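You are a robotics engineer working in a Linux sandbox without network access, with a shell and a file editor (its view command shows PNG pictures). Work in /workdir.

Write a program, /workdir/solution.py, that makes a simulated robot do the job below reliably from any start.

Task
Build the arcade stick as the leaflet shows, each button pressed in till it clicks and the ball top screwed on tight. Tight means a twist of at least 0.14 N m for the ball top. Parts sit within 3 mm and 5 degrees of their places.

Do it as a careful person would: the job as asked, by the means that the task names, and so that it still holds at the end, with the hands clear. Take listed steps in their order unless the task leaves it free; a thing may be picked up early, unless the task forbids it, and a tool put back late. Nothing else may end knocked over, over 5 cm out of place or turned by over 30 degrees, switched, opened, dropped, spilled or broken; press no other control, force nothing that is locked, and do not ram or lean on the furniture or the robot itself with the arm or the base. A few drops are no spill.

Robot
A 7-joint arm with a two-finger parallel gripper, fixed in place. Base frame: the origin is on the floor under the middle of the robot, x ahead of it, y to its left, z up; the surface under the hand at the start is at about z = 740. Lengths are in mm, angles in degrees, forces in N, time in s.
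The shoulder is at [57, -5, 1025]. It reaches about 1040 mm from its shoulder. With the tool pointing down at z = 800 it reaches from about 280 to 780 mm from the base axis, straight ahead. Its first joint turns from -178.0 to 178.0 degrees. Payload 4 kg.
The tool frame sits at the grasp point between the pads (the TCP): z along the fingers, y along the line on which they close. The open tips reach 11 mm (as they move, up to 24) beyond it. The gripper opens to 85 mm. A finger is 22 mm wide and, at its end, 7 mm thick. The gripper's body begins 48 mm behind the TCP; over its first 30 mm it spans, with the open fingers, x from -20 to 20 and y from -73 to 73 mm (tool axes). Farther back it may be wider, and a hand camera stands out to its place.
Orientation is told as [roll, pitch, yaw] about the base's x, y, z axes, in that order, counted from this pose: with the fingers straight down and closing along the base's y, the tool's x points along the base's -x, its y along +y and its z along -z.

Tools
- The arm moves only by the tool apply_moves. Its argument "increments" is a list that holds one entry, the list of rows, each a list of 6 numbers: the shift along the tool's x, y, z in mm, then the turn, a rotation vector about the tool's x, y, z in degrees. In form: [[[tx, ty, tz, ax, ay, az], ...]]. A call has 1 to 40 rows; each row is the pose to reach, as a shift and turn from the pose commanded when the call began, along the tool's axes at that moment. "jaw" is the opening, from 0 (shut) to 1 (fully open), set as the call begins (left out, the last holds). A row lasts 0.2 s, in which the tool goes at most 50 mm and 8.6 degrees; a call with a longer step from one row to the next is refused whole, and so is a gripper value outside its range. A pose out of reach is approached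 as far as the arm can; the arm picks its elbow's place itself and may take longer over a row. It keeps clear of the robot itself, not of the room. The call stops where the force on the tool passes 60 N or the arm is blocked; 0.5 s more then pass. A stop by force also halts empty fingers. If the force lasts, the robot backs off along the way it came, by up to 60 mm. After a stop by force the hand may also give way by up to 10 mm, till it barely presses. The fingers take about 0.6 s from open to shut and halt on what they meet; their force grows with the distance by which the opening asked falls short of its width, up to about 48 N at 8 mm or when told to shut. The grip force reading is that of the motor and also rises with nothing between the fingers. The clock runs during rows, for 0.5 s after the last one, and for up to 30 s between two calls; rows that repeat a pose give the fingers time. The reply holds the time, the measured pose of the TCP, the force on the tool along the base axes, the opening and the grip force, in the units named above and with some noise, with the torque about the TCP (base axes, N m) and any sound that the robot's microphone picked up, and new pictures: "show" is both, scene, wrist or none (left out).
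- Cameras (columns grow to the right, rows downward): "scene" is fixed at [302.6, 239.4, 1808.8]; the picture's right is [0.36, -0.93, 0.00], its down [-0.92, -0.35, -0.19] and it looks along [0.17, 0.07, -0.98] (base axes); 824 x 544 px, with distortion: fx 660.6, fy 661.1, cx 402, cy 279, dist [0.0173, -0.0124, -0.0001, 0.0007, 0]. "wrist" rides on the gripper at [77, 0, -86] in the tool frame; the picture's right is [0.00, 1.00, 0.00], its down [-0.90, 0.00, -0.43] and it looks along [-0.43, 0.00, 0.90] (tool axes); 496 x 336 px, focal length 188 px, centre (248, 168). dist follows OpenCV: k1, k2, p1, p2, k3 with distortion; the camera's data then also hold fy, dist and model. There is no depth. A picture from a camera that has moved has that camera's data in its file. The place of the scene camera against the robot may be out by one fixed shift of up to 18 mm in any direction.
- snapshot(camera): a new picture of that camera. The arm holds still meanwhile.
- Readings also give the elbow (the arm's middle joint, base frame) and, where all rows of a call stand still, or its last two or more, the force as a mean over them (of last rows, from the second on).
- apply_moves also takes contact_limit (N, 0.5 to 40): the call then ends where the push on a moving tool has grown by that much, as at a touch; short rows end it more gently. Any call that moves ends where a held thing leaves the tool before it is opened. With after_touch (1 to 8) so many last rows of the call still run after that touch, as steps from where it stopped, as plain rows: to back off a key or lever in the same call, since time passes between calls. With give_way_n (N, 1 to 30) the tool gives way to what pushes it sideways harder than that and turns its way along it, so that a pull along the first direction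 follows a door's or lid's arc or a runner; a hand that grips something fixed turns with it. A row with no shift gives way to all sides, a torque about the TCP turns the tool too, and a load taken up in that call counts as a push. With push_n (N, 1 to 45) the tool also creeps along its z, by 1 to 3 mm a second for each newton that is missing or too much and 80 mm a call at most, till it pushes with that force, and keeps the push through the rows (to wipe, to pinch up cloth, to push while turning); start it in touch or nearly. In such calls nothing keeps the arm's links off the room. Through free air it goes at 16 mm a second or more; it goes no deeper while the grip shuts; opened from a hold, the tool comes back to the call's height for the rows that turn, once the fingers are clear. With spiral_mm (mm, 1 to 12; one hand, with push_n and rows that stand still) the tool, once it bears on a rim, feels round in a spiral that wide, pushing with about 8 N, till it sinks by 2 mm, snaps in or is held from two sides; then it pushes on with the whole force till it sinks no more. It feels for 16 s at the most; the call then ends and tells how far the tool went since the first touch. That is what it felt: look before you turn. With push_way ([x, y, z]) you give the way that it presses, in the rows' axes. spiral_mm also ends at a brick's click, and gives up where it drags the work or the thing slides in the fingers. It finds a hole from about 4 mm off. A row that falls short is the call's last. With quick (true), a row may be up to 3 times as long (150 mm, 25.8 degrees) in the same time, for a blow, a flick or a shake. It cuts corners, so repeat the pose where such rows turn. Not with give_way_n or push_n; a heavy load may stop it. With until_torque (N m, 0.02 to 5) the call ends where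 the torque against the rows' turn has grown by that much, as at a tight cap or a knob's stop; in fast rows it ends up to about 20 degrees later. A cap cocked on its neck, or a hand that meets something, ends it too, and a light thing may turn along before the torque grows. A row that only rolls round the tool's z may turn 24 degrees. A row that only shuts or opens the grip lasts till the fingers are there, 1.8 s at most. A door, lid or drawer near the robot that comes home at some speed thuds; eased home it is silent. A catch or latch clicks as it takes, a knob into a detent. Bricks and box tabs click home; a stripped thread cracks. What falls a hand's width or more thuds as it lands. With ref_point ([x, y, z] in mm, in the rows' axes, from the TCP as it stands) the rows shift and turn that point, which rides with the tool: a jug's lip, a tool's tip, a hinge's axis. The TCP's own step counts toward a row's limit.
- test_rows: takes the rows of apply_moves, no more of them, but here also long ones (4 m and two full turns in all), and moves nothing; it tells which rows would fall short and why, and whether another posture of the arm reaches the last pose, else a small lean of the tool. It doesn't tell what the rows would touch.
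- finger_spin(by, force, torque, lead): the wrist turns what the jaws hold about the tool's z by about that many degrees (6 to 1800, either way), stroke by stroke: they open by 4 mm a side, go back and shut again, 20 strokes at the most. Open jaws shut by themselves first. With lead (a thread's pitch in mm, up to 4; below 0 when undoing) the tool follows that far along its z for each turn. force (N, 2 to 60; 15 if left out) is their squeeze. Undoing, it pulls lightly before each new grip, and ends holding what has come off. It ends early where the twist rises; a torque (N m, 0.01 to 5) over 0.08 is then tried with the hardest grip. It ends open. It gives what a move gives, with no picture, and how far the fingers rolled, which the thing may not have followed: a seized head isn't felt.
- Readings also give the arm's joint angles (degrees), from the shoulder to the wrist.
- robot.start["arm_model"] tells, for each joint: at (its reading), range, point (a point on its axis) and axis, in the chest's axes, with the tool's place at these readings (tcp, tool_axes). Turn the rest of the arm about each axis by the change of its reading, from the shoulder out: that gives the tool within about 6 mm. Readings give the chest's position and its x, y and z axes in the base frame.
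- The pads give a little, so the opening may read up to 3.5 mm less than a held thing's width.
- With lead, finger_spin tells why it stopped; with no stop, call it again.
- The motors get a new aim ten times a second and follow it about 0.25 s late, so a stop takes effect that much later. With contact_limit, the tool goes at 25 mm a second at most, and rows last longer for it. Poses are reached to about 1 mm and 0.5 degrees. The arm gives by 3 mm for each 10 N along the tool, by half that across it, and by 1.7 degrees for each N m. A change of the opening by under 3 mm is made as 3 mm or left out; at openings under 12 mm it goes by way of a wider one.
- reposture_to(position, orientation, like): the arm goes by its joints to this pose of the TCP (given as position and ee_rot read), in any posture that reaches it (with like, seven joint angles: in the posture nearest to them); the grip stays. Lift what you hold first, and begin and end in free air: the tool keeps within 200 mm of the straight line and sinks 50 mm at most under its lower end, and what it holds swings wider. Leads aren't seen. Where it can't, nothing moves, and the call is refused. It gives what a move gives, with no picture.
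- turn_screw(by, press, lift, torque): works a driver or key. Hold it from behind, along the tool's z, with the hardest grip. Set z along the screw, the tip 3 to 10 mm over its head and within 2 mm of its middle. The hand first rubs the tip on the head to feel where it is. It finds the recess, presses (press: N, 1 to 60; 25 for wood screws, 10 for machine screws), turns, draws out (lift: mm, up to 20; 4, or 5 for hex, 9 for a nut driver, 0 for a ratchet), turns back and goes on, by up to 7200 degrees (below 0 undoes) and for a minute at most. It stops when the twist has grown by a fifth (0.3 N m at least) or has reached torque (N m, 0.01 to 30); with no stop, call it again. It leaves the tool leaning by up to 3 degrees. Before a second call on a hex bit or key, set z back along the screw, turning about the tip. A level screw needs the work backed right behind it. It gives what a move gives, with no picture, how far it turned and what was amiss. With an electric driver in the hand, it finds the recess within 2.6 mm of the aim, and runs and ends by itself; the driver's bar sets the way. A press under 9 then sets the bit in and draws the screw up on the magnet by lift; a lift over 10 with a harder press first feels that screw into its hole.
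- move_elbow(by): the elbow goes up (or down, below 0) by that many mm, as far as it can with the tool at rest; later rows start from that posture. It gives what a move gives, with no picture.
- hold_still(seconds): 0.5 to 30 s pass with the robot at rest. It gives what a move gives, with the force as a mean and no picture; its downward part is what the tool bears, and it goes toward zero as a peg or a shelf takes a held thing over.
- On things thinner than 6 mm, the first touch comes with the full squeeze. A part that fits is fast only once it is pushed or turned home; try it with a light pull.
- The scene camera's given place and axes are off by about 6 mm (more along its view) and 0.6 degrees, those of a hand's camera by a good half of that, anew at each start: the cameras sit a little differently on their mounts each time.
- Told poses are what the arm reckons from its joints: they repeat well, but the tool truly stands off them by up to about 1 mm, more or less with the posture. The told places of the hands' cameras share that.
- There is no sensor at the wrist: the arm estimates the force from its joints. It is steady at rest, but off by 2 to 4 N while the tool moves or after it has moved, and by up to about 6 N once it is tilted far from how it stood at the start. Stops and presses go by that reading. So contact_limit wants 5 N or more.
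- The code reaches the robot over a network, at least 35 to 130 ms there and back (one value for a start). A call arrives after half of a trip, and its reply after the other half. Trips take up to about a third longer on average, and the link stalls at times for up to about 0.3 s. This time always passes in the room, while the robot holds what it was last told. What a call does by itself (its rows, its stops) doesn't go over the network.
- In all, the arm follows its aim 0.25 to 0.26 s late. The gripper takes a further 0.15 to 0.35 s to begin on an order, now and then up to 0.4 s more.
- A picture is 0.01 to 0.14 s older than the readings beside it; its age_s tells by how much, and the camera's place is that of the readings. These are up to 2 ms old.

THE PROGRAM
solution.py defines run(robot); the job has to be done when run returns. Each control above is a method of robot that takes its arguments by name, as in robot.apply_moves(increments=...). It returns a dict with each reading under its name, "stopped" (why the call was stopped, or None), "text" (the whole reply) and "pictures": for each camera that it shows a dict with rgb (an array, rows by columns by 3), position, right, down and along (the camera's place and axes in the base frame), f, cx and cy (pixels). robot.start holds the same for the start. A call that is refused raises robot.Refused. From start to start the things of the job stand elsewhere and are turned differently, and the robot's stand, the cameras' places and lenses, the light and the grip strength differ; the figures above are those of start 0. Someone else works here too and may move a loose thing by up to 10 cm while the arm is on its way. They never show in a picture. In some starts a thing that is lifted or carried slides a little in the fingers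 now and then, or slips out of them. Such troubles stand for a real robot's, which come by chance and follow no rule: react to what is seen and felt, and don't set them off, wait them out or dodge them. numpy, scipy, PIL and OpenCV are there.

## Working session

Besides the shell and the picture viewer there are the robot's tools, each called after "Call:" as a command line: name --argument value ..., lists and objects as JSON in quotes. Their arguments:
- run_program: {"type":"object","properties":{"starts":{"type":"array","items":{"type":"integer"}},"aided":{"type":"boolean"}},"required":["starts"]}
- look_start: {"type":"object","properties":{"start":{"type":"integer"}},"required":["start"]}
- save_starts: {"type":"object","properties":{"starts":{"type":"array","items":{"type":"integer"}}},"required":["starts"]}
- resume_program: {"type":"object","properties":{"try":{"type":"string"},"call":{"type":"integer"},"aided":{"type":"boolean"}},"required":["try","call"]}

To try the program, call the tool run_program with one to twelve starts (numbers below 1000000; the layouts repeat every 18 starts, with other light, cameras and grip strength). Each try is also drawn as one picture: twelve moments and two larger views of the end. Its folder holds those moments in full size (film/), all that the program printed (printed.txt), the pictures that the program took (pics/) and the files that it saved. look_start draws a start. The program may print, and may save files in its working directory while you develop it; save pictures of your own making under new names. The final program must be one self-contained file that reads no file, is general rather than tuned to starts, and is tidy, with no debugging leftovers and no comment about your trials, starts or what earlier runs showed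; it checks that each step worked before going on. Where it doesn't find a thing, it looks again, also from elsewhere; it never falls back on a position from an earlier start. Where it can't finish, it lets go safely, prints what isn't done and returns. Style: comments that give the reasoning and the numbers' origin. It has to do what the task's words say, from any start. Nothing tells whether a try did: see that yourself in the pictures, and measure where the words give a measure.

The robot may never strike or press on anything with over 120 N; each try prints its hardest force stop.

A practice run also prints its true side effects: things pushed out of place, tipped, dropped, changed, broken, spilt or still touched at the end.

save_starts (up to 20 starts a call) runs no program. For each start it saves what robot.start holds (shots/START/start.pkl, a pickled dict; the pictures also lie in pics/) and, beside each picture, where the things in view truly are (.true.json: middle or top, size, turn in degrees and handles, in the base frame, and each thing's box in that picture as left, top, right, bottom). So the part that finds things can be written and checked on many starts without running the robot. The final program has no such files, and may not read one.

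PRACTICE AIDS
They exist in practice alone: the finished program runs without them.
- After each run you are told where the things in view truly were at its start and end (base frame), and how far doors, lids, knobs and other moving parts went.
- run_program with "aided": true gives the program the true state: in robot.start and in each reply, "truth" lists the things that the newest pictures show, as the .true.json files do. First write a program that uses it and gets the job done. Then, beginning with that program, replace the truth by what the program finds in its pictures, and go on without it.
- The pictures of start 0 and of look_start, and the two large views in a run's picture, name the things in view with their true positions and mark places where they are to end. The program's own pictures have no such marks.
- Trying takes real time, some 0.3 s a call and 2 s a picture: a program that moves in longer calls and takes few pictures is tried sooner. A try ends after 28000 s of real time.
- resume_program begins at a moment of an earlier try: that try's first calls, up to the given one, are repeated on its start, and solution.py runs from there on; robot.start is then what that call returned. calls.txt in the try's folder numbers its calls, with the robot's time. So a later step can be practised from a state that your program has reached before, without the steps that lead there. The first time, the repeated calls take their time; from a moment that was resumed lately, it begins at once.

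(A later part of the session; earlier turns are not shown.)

View /workdir/dev/s.png

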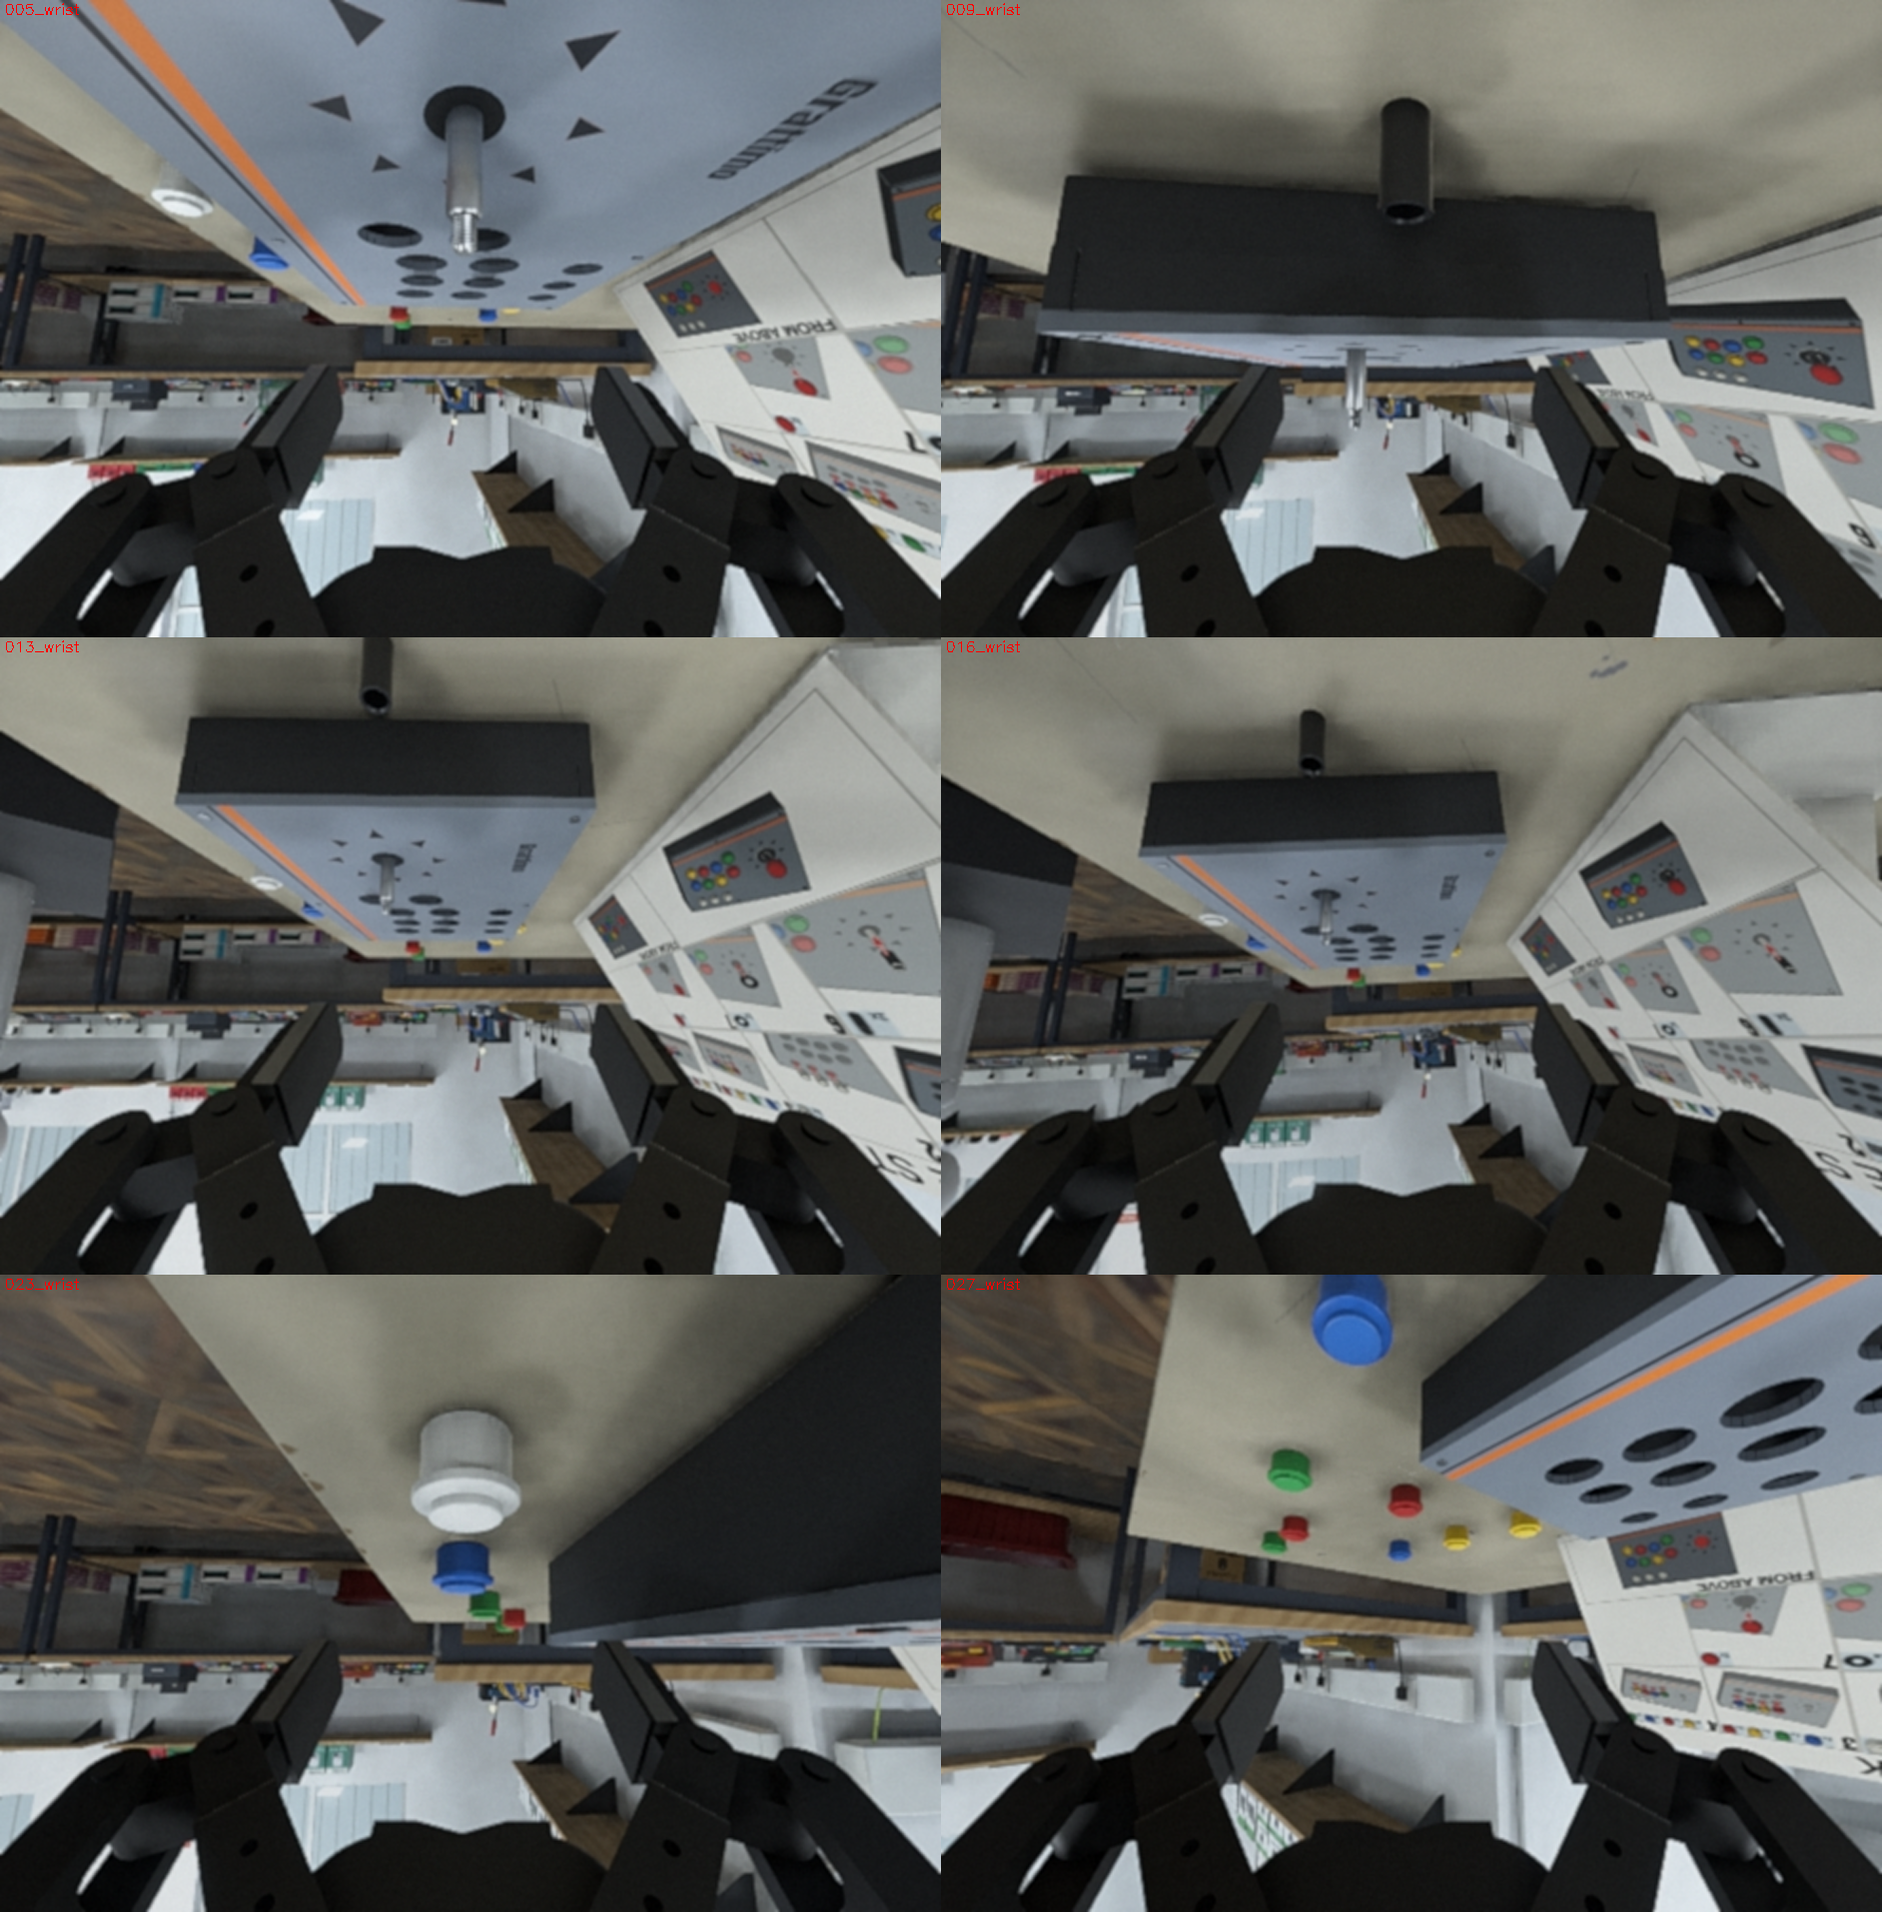

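```bash
cd /workdir; cat > dev/t.py <<'E'
import numpy as np, cv2, pickle, sys
sys.path.insert(0,'dev')
from base import *
from scipy.optimize import least_squares
log=pickle.load(open('runs/004_start11/log.pkl','rb'))
V={}
for l in log:
    if 'wrist' in l.get('pictures',{}): V.setdefault(l['tag'],l['pictures']['wrist'])
def proj(w,P):
    C=np.array([w['right'],w['down'],w['along']]).T; q=(P-w['position'])@C
    return q[...,:2]/q[...,2:]*w['f']+[w['cx'],w['cy']]
def back(w,uv,z):
    C=np.array([w['right'],w['down'],w['along']]).T; r=C@[(uv[0]-248)/w['f'],(uv[1]-168)/w['f'],1]
    return w['position']+r*(z-w['position'][2])/r[2]
def draw(w,c,prof,K=9,S=50):
    m=proj(w,np.array([c[0],c[1],np.mean([z for r,z in prof])])).astype(int)-S
    im=cv2.resize(w['rgb'][m[1]:m[1]+2*S,m[0]:m[0]+2*S,::-1],None,fx=K,fy=K,interpolation=cv2.INTER_CUBIC)
    im=(255*(im/255.)**.75).astype(np.uint8)
    a=np.linspace(0,2*np.pi,40)
    for r,z in prof:
        for p in (proj(w,np.c_[c[0]+r*np.cos(a),c[1]+r*np.sin(a),0*a+z])-m)*K: cv2.circle(im,tuple(p.astype(int).tolist()),1,(0,0,255),-1)
    return im
w=V['white']; c=back(w,(466.5/1.9,(1513-1276)/1.9),765); print(c)
a=draw(w,c,[(11.75,740),(13.5,758),(13.5,761),(9,761),(9,765)])
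w=V['shaft']; c=back(w,(465/1.9,116/1.9),788); print(c, Rot.from_euler('z',45,degrees=True).apply(c-[360,389,0]))
b=draw(w,c,[(9,788),(4.5,788),(4.5,817),(3,817),(3,828)])
w=V['sleeve']; c=back(w,((1408-942)/1.9,211/1.9),766); print(c)
d=draw(w,c,[(6.25,740),(6.25,766),(4.8,766)])
w=V['green']; c=back(w,((1358-942)/1.9,(1343-1276)/1.9),765); print(c)
w['rgb']=np.pad(w['rgb'],((30,0),(0,0),(0,0))); w['cy']+=30
e=draw(w,c,[(14.5,740),(16.5,758),(16.5,761),(12,761),(12,765)])
cv2.imwrite('dev/s.png',np.vstack([np.hstack([a,b]),np.hstack([d,e])]))
E
sed -i 's/uv\[1\]-168/uv[1]-168/' dev/t.py; python3 dev/t.py
```

```text
[249.96305477 271.74305369 765.        ]
[281.54926737 448.0408338  788.        ] [-97.22121898 -13.72487109 788.        ]
[218.42453221 528.18398573 766.        ]
[337.69248798 189.81709961 765.        ]
```

View /workdir/dev/s.png

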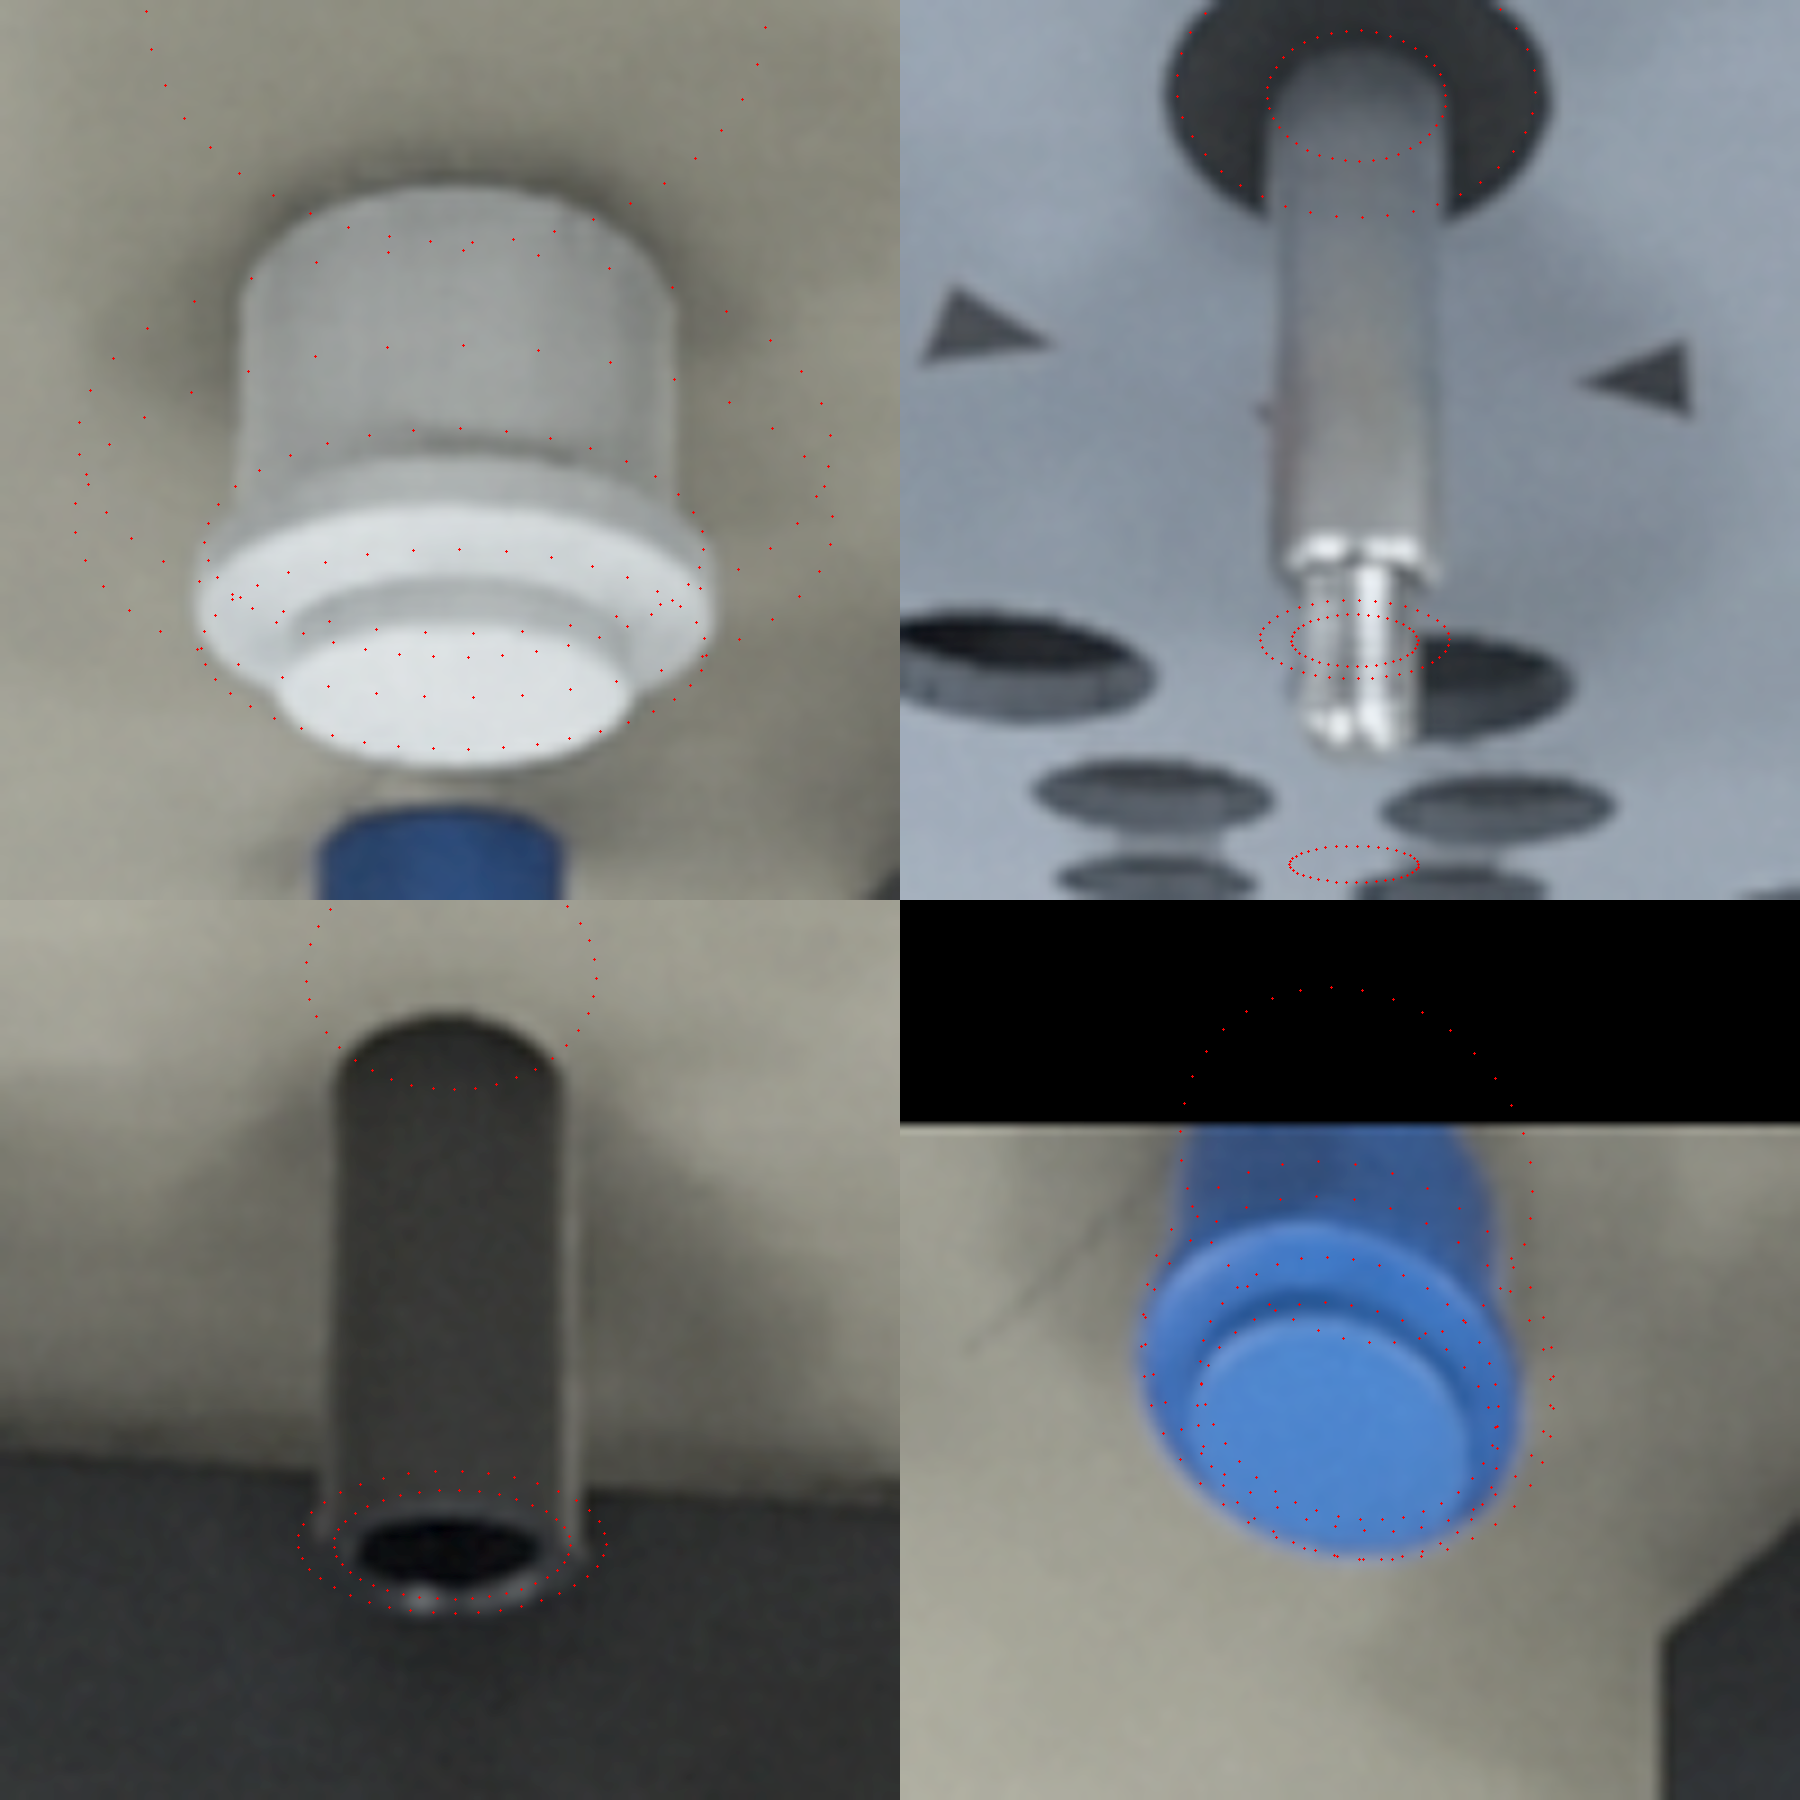

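```bash
cd /workdir; cat > dev/vis.py <<'E'
import numpy as np, cv2
from scipy import ndimage as ndi
from scipy.optimize import least_squares
from scipy.spatial.transform import Rotation as Rot
UP=np.array([0.,0.,1.])
HOLES=np.array([(25,72),(63,72),(101,72),(-12,4),(25,18),(63,18),(101,12),(-12,-38),(25,-24),(63,-24),(101,-30)],float)
HOLE_R=np.array([11.3]*3+[14.2]*8)
def spin(deg):
    c,s=np.cos(np.radians(deg)),np.sin(np.radians(deg))
    return np.array([[c,-s,0],[s,c,0],[0,0,1.]])
class View:
    def __init__(self,picture,mount=None):
        self.rgb=picture['rgb'].astype(np.float32)
        axes=np.array([picture['right'],picture['down'],picture['along']],float).T
        u,_,vt=np.linalg.svd(axes)
        self.told=np.array(picture['position'],float),u@vt
        self.f=np.array([picture['f'],picture.get('fy',picture['f'])])
        self.c=np.array([picture['cx'],picture['cy']])-.5
        self.k=np.array(picture.get('dist',[0,0])[:2],float)
        self.remount(np.zeros(6) if mount is None else mount)
    def remount(self,m):
        o,C=self.told
        self.o,self.C=o+C@m[:3],C@Rot.from_rotvec(m[3:6],degrees=True).as_matrix()
    def pixel(self,P):
        q=(np.asarray(P,float)-self.o)@self.C
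        n=q[...,:2]/np.maximum(q[...,2:],1e-3)
        r2=np.minimum((n*n).sum(-1,keepdims=True),1.)
        return n*(1+self.k[0]*r2+self.k[1]*r2*r2)*self.f+self.c
    def ray(self,uv):
        n=(np.asarray(uv,float)-self.c)/self.f
        r2=(n*n).sum(-1,keepdims=True)
        n=n/(1+self.k[0]*r2+self.k[1]*r2*r2)
        d=np.concatenate([n,np.ones_like(r2)],-1)@self.C.T
        return d/np.linalg.norm(d,axis=-1,keepdims=True)
    def on_plane(self,uv,z):
        d=self.ray(uv)
        return self.o+d*(z-self.o[2])/np.minimum(d[...,2:],-1e-3)
def find_case(view,z):
    g=cv2.GaussianBlur(view.rgb.mean(2),(0,0),.7)
    bg=cv2.morphologyEx(g,cv2.MORPH_CLOSE,np.ones((45,45),np.uint8))
    n,lab,st,cen=cv2.connectedComponentsWithStats((g<.45*bg).astype(np.uint8),connectivity=4)
    pts=[]
    for i in range(1,n):
        if not 25<st[i,4]<2500: continue
        yy,xx=np.nonzero(lab==i); P=view.on_plane(np.c_[xx,yy],z)[:,:2]
        d=4*np.sqrt(np.maximum(np.linalg.eigvalsh(np.cov(P.T)),0))
        if 14<d[0] and d[1]<38: pts.append(P.mean(0))
    if len(pts)<6: return None
    p=np.array(pts)@[1,1j]; h=HOLES@[1,1j]; best=(0,None)
    for i in range(len(p)):
        for j in range(len(p)):
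            for a,b in ((3,6),(7,10),(0,2),(4,6),(8,10),(0,8),(2,10)):
                k=(p[j]-p[i])/(h[b]-h[a])
                if abs(abs(k)-1)>.07: continue
                d=abs((p[i]+k*(h-h[a]))[:,None]-p); s=np.maximum(1-(d.min(1)/5)**2,0).sum()
                if s>best[0]: best=s,d
    if best[0]<6.5: return None
    d=best[1]; ok=d.min(1)<5; a,b=h[ok],p[d.argmin(1)[ok]]
    k=((b-b.mean())*np.conj(a-a.mean())).sum(); k/=abs(k); t=b.mean()-k*a.mean()
    return np.array([t.real,t.imag,z,np.degrees(np.angle(k))]),best[0]
def edges(img,p,n,span,floor=6):
    s=np.arange(-span,span+.01,.25); q=p[:,None]+s[None,:,None]*n[:,None]
    v=cv2.remap(img,q[...,0].astype(np.float32),q[...,1].astype(np.float32),cv2.INTER_CUBIC,borderMode=cv2.BORDER_REPLICATE)
    dv=ndi.gaussian_filter1d(v,2,axis=1,order=1,mode='nearest')*4; k=dv[:,1:-1].argmax(1)+1; i=np.arange(len(k))
    a,b,c=dv[i,k-1],dv[i,k],dv[i,k+1]; off=.5*(a-c)/np.minimum(a-2*b+c,-1e-6)
    ok=(b>floor)&(abs(off)<.6)&(p>3).all(1)&(p<np.array(img.shape[::-1])-4).all(1)
    return p+(s[k]+off*.25)[:,None]*n,ok
def ring(n=36):
    a=np.linspace(0,2*np.pi,n,endpoint=False); return np.c_[np.cos(a),np.sin(a),0*a]
def calibrate(views,z,free=False):
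    poses=[find_case(v,z) for v in views]
    case=[p[0] for p in poses if p][0]
    U=ring(); J=np.repeat(np.arange(11),36); N=np.tile(U,(11,1))
    def model(x):
        H=HOLES+x[12:].reshape(-1,2) if free else HOLES
        return np.c_[H,np.zeros(11)][J]+N*(HOLE_R[J]+np.where(J<3,x[10],x[11]))[:,None]
    x=np.r_[np.zeros(6),case,0,0,np.zeros(22 if free else 0)]
    for it,span in enumerate((4,3,2,2)):
        obs=[]
        for v,ps in zip(views,poses):
            if ps is None and it<2: continue
            v.remount(x[:6]); c=ps[0] if it==0 else x[6:10]
            P=model(x)@spin(c[3]).T+c[:3]; T=np.cross(UP,N@spin(c[3]).T)
            p=v.pixel(P); t=v.pixel(P+.1*T)-p; n=np.c_[t[:,1],-t[:,0]]; n/=np.linalg.norm(n,axis=1)[:,None]
            n*=np.sign(((v.pixel(P+.1*N@spin(c[3]).T)-p)*n).sum(1))[:,None]
            e,ok=edges(v.rgb.mean(2),p,n,span); ok&=p[:,1]<188
            obs.append((v,ok,e[ok],n[ok]))
        def res(x):
            P=model(x)@spin(x[9]).T+x[6:9]; out=[x[:3]/6,x[3:6]/.6,[(x[8]-z)/5],x[12:]*1.]
            for v,ok,e,n in obs:
                v.remount(x[:6]); out.append(((v.pixel(P[ok])-e)*n).sum(1))
            return np.concatenate(out)
        s=least_squares(res,x,loss='soft_l1',f_scale=.3); x=s.x
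    res(x)
    return x,np.median(abs(s.fun))
E
cat > dev/t.py <<'E'
import sys,pickle,json,time; sys.path.insert(0,'dev')
from vis import *
np.set_printoptions(precision=2,suppress=True,linewidth=200)
for i in range(18):
    s=pickle.load(open(f'shots/{i}/start.pkl','rb')); t=json.load(open(f'shots/{i}/pics/000_scene.true.json'))['things'][0]
    print(i,t['centre'],t['yaw'],[find_case(View(s['pictures'][c]),788) for c in ('scene','wrist')])
log=pickle.load(open('runs/003_start0/log.pkl','rb'))
V=[View(l['pictures']['wrist']) for l in log if l['tag'] in ('case','case2') and l['pictures']]
t=time.time(); print(calibrate(V,788,True),time.time()-t)
E
python3 dev/t.py
```

```text
0 [431.0, 389.0, 784.0] -45.0 [(array([438.82, 389.44, 788.  , -45.13]), np.float64(10.985542347729863)), (array([429.49, 389.51, 788.  , -44.58]), np.float64(10.971307621527426))]
1 [431.0, 531.0, 784.0] -45.0 [(array([438.91, 558.66, 788.  , -45.45]), np.float64(10.994821785140848)), (array([432.  , 532.15, 788.  , -44.47]), np.float64(8.94090126785926))]
2 [396.0, 424.0, 784.0] -45.0 [(array([381.04, 435.85, 788.  , -44.05]), np.float64(10.994139676412637)), (array([390.38, 420.39, 788.  , -45.73]), np.float64(8.930106541559226))]
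3 [499.0, 374.0, 784.0] 128.0 [(array([512.52, 363.98, 788.  , 127.94]), np.float64(10.970721245640272)), None]
4 [502.0, 389.0, 784.0] -45.0 [(array([510.87, 389.33, 788.  , -45.08]), np.float64(10.984732916904541)), (array([506.76, 388.52, 788.  , -45.72]), np.float64(9.764200433274677))]
5 [409.0, 369.0, 784.0] 139.0 [(array([412.59, 347.68, 788.  , 138.05]), np.float64(10.990989949097493)), None]
6 [546.0, 337.0, 784.0] 31.0 [(array([521.29, 325.57, 788.  ,  31.24]), np.float64(8.60382722774444)), (array([550.93, 339.03, 788.  ,  30.63]), np.float64(10.941606843053247))]
7 [396.0, 354.0, 784.0] -45.0 [(array([389.81, 357.59, 788.  , -45.36]), np.float64(10.960641796881815)), (array([396.4 , 360.79, 788.  , -44.89]), np.float64(10.953644307747902))]
8 [480.0, -80.0, 784.0] -90.0 [(array([474.3 , -76.09, 788.  , -89.68]), np.float64(10.985289782059311)), (array([482.08, -77.66, 788.  , -90.02]), np.float64(10.883567403844285))]
9 [436.0, 380.0, 784.0] 53.0 [(array([455.87, 374.12, 788.  ,  52.38]), np.float64(10.987102481402168)), (array([432.03, 379.98, 788.  ,  53.33]), np.float64(10.935281112281498))]
10 [474.0, 456.0, 784.0] -166.0 [(array([ 465.23,  458.19,  788.  , -165.72]), np.float64(10.987802100007942)), (array([ 473.56,  452.21,  788.  , -165.78]), np.float64(10.875363208943341))]
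11 [360.0, 389.0, 784.0] -45.0 [(array([346.57, 383.14, 788.  , -45.04]), np.float64(10.97812139863578)), (array([354.28, 388.59, 788.  , -45.12]), np.float64(8.911657125593411))]
12 [496.0, 366.0, 784.0] -63.0 [(array([488.02, 367.94, 788.  , -62.68]), np.float64(10.965405726810342)), (array([500.16, 359.81, 788.  , -62.79]), np.float64(8.843796615482646))]
13 [502.0, 460.0, 784.0] -45.0 [(array([491.22, 476.93, 788.  , -44.96]), np.float64(10.973329292189028)), None]
14 [396.0, 424.0, 784.0] -45.0 [(array([387.12, 428.47, 788.  , -44.56]), np.float64(10.973561511314829)), (array([396.96, 423.9 , 788.  , -44.89]), np.float64(10.935097906647957))]
15 [537.0, 354.0, 784.0] -45.0 [(array([544.39, 341.5 , 788.  , -45.07]), np.float64(10.324597741112797)), (array([545.8 , 360.37, 788.  , -44.84]), np.float64(7.858279102349603))]
16 [446.0, 408.0, 784.0] -33.0 [(array([453.5 , 418.  , 788.  , -33.43]), np.float64(10.987063530710422)), (array([442.16, 414.34, 788.  , -33.56]), np.float64(10.870371211766601))]
17 [502.0, 389.0, 784.0] -45.0 [None, (array([502.47, 393.25, 788.  , -44.91]), np.float64(10.956382536679579))]
(array([ -2.32,  -0.45,  -0.97,   0.19,   0.09,   0.7 , 430.6 , 388.8 , 787.51, -45.12,   0.02,  -0.  ,  -0.04,   0.02,   0.01,  -0.01,   0.08,   0.03,  -0.06,  -0.  ,  -0.04,   0.06,  -0.  ,   0.06,
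        -0.03,   0.01,  -0.04,  -0.11,  -0.04,   0.04,   0.02,   0.02,   0.15,  -0.14]), np.float64(0.16810665693792642)) 0.6427474021911621
```

```bash
cd /workdir; cat > dev/arm0.py <<'E'
import pickle
np.set_printoptions(precision=2,suppress=True,linewidth=200)
R0=np.diag([-1.,1.,-1.]); SH=np.array([60.,0,1025.])
def rot_of(rpy): return Rot.from_euler('xyz',rpy,degrees=True).as_matrix()@R0
def tool(yaw,lean=0.): return spin(yaw)@R0@Rot.from_euler('y',lean,degrees=True).as_matrix()
def az(p): return np.degrees(np.arctan2(p[1],p[0]-60))
def tip(w): return 11+np.sqrt(57.5**2-(w/2-5.5)**2)-44
def need(p,tw=0):
    for lean in range(0,60,2):
        if np.linalg.norm(np.array(p)-309.5*tool(az(p)+180+tw,lean)[:,2]-SH)<712: return lean
class Arm:
    def __init__(s,robot):
        s.r=robot; s.log=[]; s.mount=None; s.take(robot.start,'start'); s.sync()
    def sync(s): s.cp,s.cR=s.p.copy(),s.R.copy()
    def take(s,r,tag=''):
        s.last=r; s.p=np.array(r['position'],float); s.R=rot_of(r['ee_rot'])
        s.log.append({k:v for k,v in r.items()}|{'tag':tag,'mount':s.mount})
        return r
    def say(s,r,tag):
        known=('time_s','position','ee_rot','wrist_force','wrist_torque','gripper_width','grasp_force','joint angles','elbow','chest position','chest axes','text','pictures','truth','stopped','mean force',"joints allow a turn about the tool's z of")
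        print(tag,'p',s.p,'err',s.p-s.cp,Rot.from_matrix(s.cR.T@s.R).as_rotvec(degrees=True),'F',r['wrist_force'],'w',r['gripper_width'],r['grasp_force'],r['stopped'],r['time_s'],{k:v for k,v in r.items() if k not in known} or '')
    def go(s,p=None,R=None,step=40.,tag='',hold=0,quiet=False,**kw):
        R=s.cR if R is None else R; p=s.cp if p is None else np.array(p,float)
        d=s.cR.T@(p-s.cp); w=Rot.from_matrix(s.cR.T@R).as_rotvec(degrees=True)
        n=int(max(1,np.ceil(np.linalg.norm(d)/step),np.ceil(np.linalg.norm(w)/8.)))
        rows=[[*(d*k/n),*(w*k/n)] for k in range(1,n+1)]
        rows+=[rows[-1]]*hold
        rows=[[float(x) for x in r] for r in rows]
        r=s.take(s.r.apply_moves(increments=[rows],**kw),tag); s.cp,s.cR=p,R
        if tag or r['stopped']: s.say(r,tag)
        if r['stopped'] or 'push_n' in kw or np.linalg.norm(s.p-p)>15: s.sync()
        return r
    def look(s,p=None,R=None,tag='look',hold=2,**kw):
        return View(s.go(p,R,tag=tag,hold=hold,show='wrist',**kw)['pictures']['wrist'],s.mount)
    def up(s,z=890):
        if s.cp[2]<z: s.go([*s.cp[:2],z])
    def save(s): pickle.dump(s.log,open('log.pkl','wb'))
def begin(robot):
    a=Arm(robot); T={}
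    for t in robot.start['truth']: T.setdefault(t['name'],[]).append(t)
    c=np.array(T['arcade stick case'][0]['centre']); A=az(c); cy=T['arcade stick case'][0]['yaw']
    a.take(robot.reposture_to(position=[60+430*np.cos(np.radians(A)),430*np.sin(np.radians(A)),1000.],orientation=[0,0,float(A-180)],like=[A,30,0,80,0,70,0])); a.sync()
    m=np.array([*c[:2],788])+spin(cy)@[45,15,0]; V=[]
    for tw,lean,dist in ((0,25,190),(-70,0,170),(0,0,150),(70,0,170),(0,-15,170)):
        R=tool(az(m)+180+tw,lean)
        cam=m-dist*R@np.array([-.2,0,.98]); V.append(a.look(cam-R@[77,0,-86],R,tag='cal'))
    x,e=calibrate(V,788); print('cal',x,e); a.mount=x[:6]
    return a,T,x[6:10]
E
cat > dev/e3.py <<'E'
def run(robot):
    a,T,case=begin(robot)
    try:
        at=lambda x,y,z=0: case[:3]+spin(case[3])@[x,y,z]
        R=tool(az(case)+180)
        a.look(at(-90,-12,75),R,tag='shaft'); a.look(at(-90,-12,75),tool(az(case)+90),tag='shaft'); a.look(at(-90,-12,75),tool(az(case)+260),tag='shaft')
        a.go(at(-50,40,60),R,jaw=0.,hold=4)
        a.go(at(-50,40,34)); a.go(at(-50,40,14),step=1.,contact_limit=6,tag='touch')
        a.go(hold=4,tag='rest'); a.up()
        for name,k,h,w in (('white button',2,0,27),('red button',0,3,33),('yellow button',1,4,33)):
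            p=np.array(T[name][k]['centre'],float); R=tool(az(p)+180)
            a.go([*p[:2],890],R,jaw=(w+16)/85)
            a.look([*p[:2],805],tag='over')
            z=740+19.5-5+tip(w)
            a.go([*p[:2],z],hold=2,tag='down')
            a.look(jaw=0.,hold=6,tag='shut')
            a.up(); H=at(*HOLES[h]); a.go([*H[:2],890],tool(case[3]-90+180))
            z0=788+z-740
            a.look([*H[:2],z0+6],tag='hover')
            a.go(hold=3,tag='still')
            a.go([*H[:2],z0-9],step=1.,contact_limit=6,tag='insert')
            a.look(tag='in')
            a.look(jaw=(w+6)/85,hold=5,tag='open')
            a.go([*H[:2],788+24+30]); a.look(jaw=0.,hold=5,tag='closed')
            a.go([*H[:2],788+24+4],step=1.,contact_limit=6,tag='touchbtn')
            a.go(hold=3,tag='still')
            for i in range(12):
                r=a.go(a.cp-[0,0,1.5],tag='press',hold=2)
                if r['wrist_force'][2]>45 or r['wrist_force'][2]<-45: break
            print(r['text'])
            a.go(a.cp+[0,0,40]); a.look(jaw=.6,hold=4,tag='after'); a.up()
    finally: a.save()
E
cat dev/vis.py dev/arm0.py dev/e3.py > solution.py
```

```text
(no output)
```

Call:
run_program --starts '[0]' --aided true

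```text
start 0: the program ran to its end; ended at 188 s after 104 calls; force stops 0; side effects: none; picture: runs/005_start0/film.png
truly, at the start (base frame, mm): arcade stick case middle [431.0, 389.0, 784.0], turned -45.0 degrees; shaft sleeve middle [300.0, 571.0, 753.0], turned -16.0 degrees; dust washer middle [200.0, 605.0, 762.0], turned -34.0 degrees; red button middle [649.0, 252.0, 752.0], turned -152.0 degrees; yellow button middle [598.0, 150.0, 752.0], turned -161.0 degrees; green button middle [300.0, 298.0, 752.0], turned -178.0 degrees; blue button middle [610.0, 430.0, 752.0], turned -131.0 degrees; green button middle [710.0, 65.0, 752.0], turned 45.0 degrees; blue button middle [562.0, 228.0, 752.0], turned 105.0 degrees; red button middle [662.0, 90.0, 752.0], turned 37.0 degrees; yellow button middle [480.0, 170.0, 752.0], turned -42.0 degrees; white button middle [64.0, 520.0, 752.0], turned -131.0 degrees; white button middle [358.0, 666.0, 752.0], turned -122.0 degrees; white button middle [227.0, 373.0, 752.0], turned -79.0 degrees; ball top middle [267.0, 697.0, 757.0], turned -1.0 degrees
truly, at the end (base frame, mm): arcade stick case middle [431.0, 389.0, 784.0], turned -45.0 degrees; shaft sleeve middle [300.0, 571.0, 753.0], turned -16.0 degrees; dust washer middle [200.0, 605.0, 762.0], turned -34.0 degrees; red button middle [649.0, 252.0, 752.0], turned -152.0 degrees; yellow button middle [598.0, 150.0, 752.0], turned -161.0 degrees; green button middle [300.0, 298.0, 752.0], turned -178.0 degrees; green button middle [710.0, 65.0, 752.0], turned 45.0 degrees; blue button middle [562.0, 228.0, 752.0], turned 105.0 degrees; red button middle [662.0, 90.0, 752.0], turned 37.0 degrees; yellow button middle [480.0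, 170.0, 752.0], turned -42.0 degrees; white button middle [64.0, 520.0, 752.0], turned -131.0 degrees; white button middle [358.0, 666.0, 752.0], turned -122.0 degrees; white button middle [500.0, 422.0, 789.0], turned 80.0 degrees; ball top middle [267.0, 697.0, 757.0], turned -1.0 degrees; leaflet middle [664.0, 680.0, 873.0], turned -47.0 degrees; peg block middle [200.0, 605.0, 752.0], turned -34.0 degrees
6.5 
in p [461.4 383.4 817.4] err [ 0.43 -0.39  0.46] [0.1  0.   0.02] F [-0.5, 2.0, 0.6] w 0.0 38.2 None 157.7 
open p [461.5 383.5 816.3] err [ 0.53 -0.29 -0.64] [0.1  0.   0.02] F [-0.7, 1.9, 0.9] w 38.8 0.1 None 159.9 
closed p [461.  383.6 841.3] err [ 0.03 -0.19 -0.7 ] [ 0.1  -0.1   0.02] F [-0.8, -0.3, -1.3] w 0.0 39.1 None 162.9 
touchbtn p [461.3 383.1 815.9] err [ 0.33 -0.69 -0.1 ] [ 0.1  -0.1  -0.08] F [0.3, 0.4, -0.5] w 0.0 38.5 None 168.7 
still p [461.2 383.2 816.1] err [ 0.23 -0.59  0.1 ] [ 0.1  -0.1   0.02] F [0.3, 0.5, -0.4] w 0.0 38.6 None 170.1 
press p [461.  383.1 814.1] err [ 0.03 -0.69 -0.4 ] [ 0.1  -0.1  -0.08] F [-0.4, 0.9, 0.3] w 0.0 38.5 None 171.2 
press p [461.2 383.1 813.2] err [ 0.23 -0.69  0.2 ] [ 0.1  -0.1  -0.08] F [-0.4, 1.1, -0.5] w 0.0 38.4 None 172.4 
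press p [461.1 383.3 811.3] err [ 0.13 -0.49 -0.2 ] [ 0.1  -0.1   0.02] F [0.3, 0.9, 0.5] w 0.0 38.5 None 173.6 
press p [461.1 383.4 810.3] err [ 0.13 -0.39  0.3 ] [ 0.1  -0.1  -0.08] F [-0.2, 0.6, 0.5] w 0.0 38.5 None 174.8 
press p [461.2 383.3 808.1] err [ 0.23 -0.49 -0.4 ] [ 0.1  -0.1  -0.08] F [0.3, 0.7, 0.1] w 0.0 39.2 None 176.0 
press p [461.3 383.4 807. ] err [ 0.33 -0.39  0.  ] [ 0.1  -0.1  -0.08] F [0.3, 1.0, -0.4] w 0.0 38.4 None 177.1 
press p [461.2 383.3 805. ] err [ 0.23 -0.49 -0.5 ] [ 0.1  -0.1  -0.08] F [1.6, 1.9, -1.2] w 0.0 38.2 None 178.3 
press p [461.2 383.3 804. ] err [ 0.23 -0.49  0.  ] [ 0.1  -0.1  -0.08] F [0.7, 1.8, -1.0] w 0.0 38.4 None 179.5 
press p [461.1 383.5 801.8] err [ 0.13 -0.29 -0.7 ] [ 0.1  -0.1  -0.08] F [0.8, 1.1, -0.2] w 0.0 38.8 None 180.7 
press p [461.  383.5 801.1] err [ 0.03 -0.29  0.1 ] [ 0.1  -0.1  -0.08] F [0.8, 0.9, 0.1] w 0.0 39.1 None 181.9 
press p [461.1 383.4 799.4] err [ 0.13 -0.39 -0.1 ] [ 0.1  -0.1  -0.08] F [1.1, 0.6, 0.3] w 0.0 39.0 None 183.1 
press p [461.  383.6 797.4] err [ 0.03 -0.19 -0.6 ] [ 0.1  -0.1  -0.08] F [-0.1, 1.0, 0.1] w 0.0 39.0 None 184.2 
time_s: 184.2
position: [461.0, 383.6, 797.4]
ee_rot: [-0.1, -0.1, 45.6]
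wrist_force: [-0.1, 1.0, 0.1]
mean force: [0.04, 1.11, 0.21]
wrist_torque: [-0.27, 0.0, 0.3]
gripper_width: 0.0
grasp_force: 39.0
joint angles: [11.2, 81.5, -89.9, 80.1, 81.7, 91.3, 134.1]
elbow: [469.1, 68.9, 1094.1]
joints allow a turn about the tool's z of: [360.0, -40.0]
chest position: [-0.0, -0.1, 1024.8]
chest axes: [[1.0, 0.0, 0.0], [0.0, 1.0, 0.0], [0.0, 0.0, 1.0]]
after p [460.5 383.8 837.7] err [-0.47  0.01 -0.3 ] [ 0.1  -0.2  -0.08] F [-0.3, 0.6, 0.1] w 51.4 0.0 None 187.2
```

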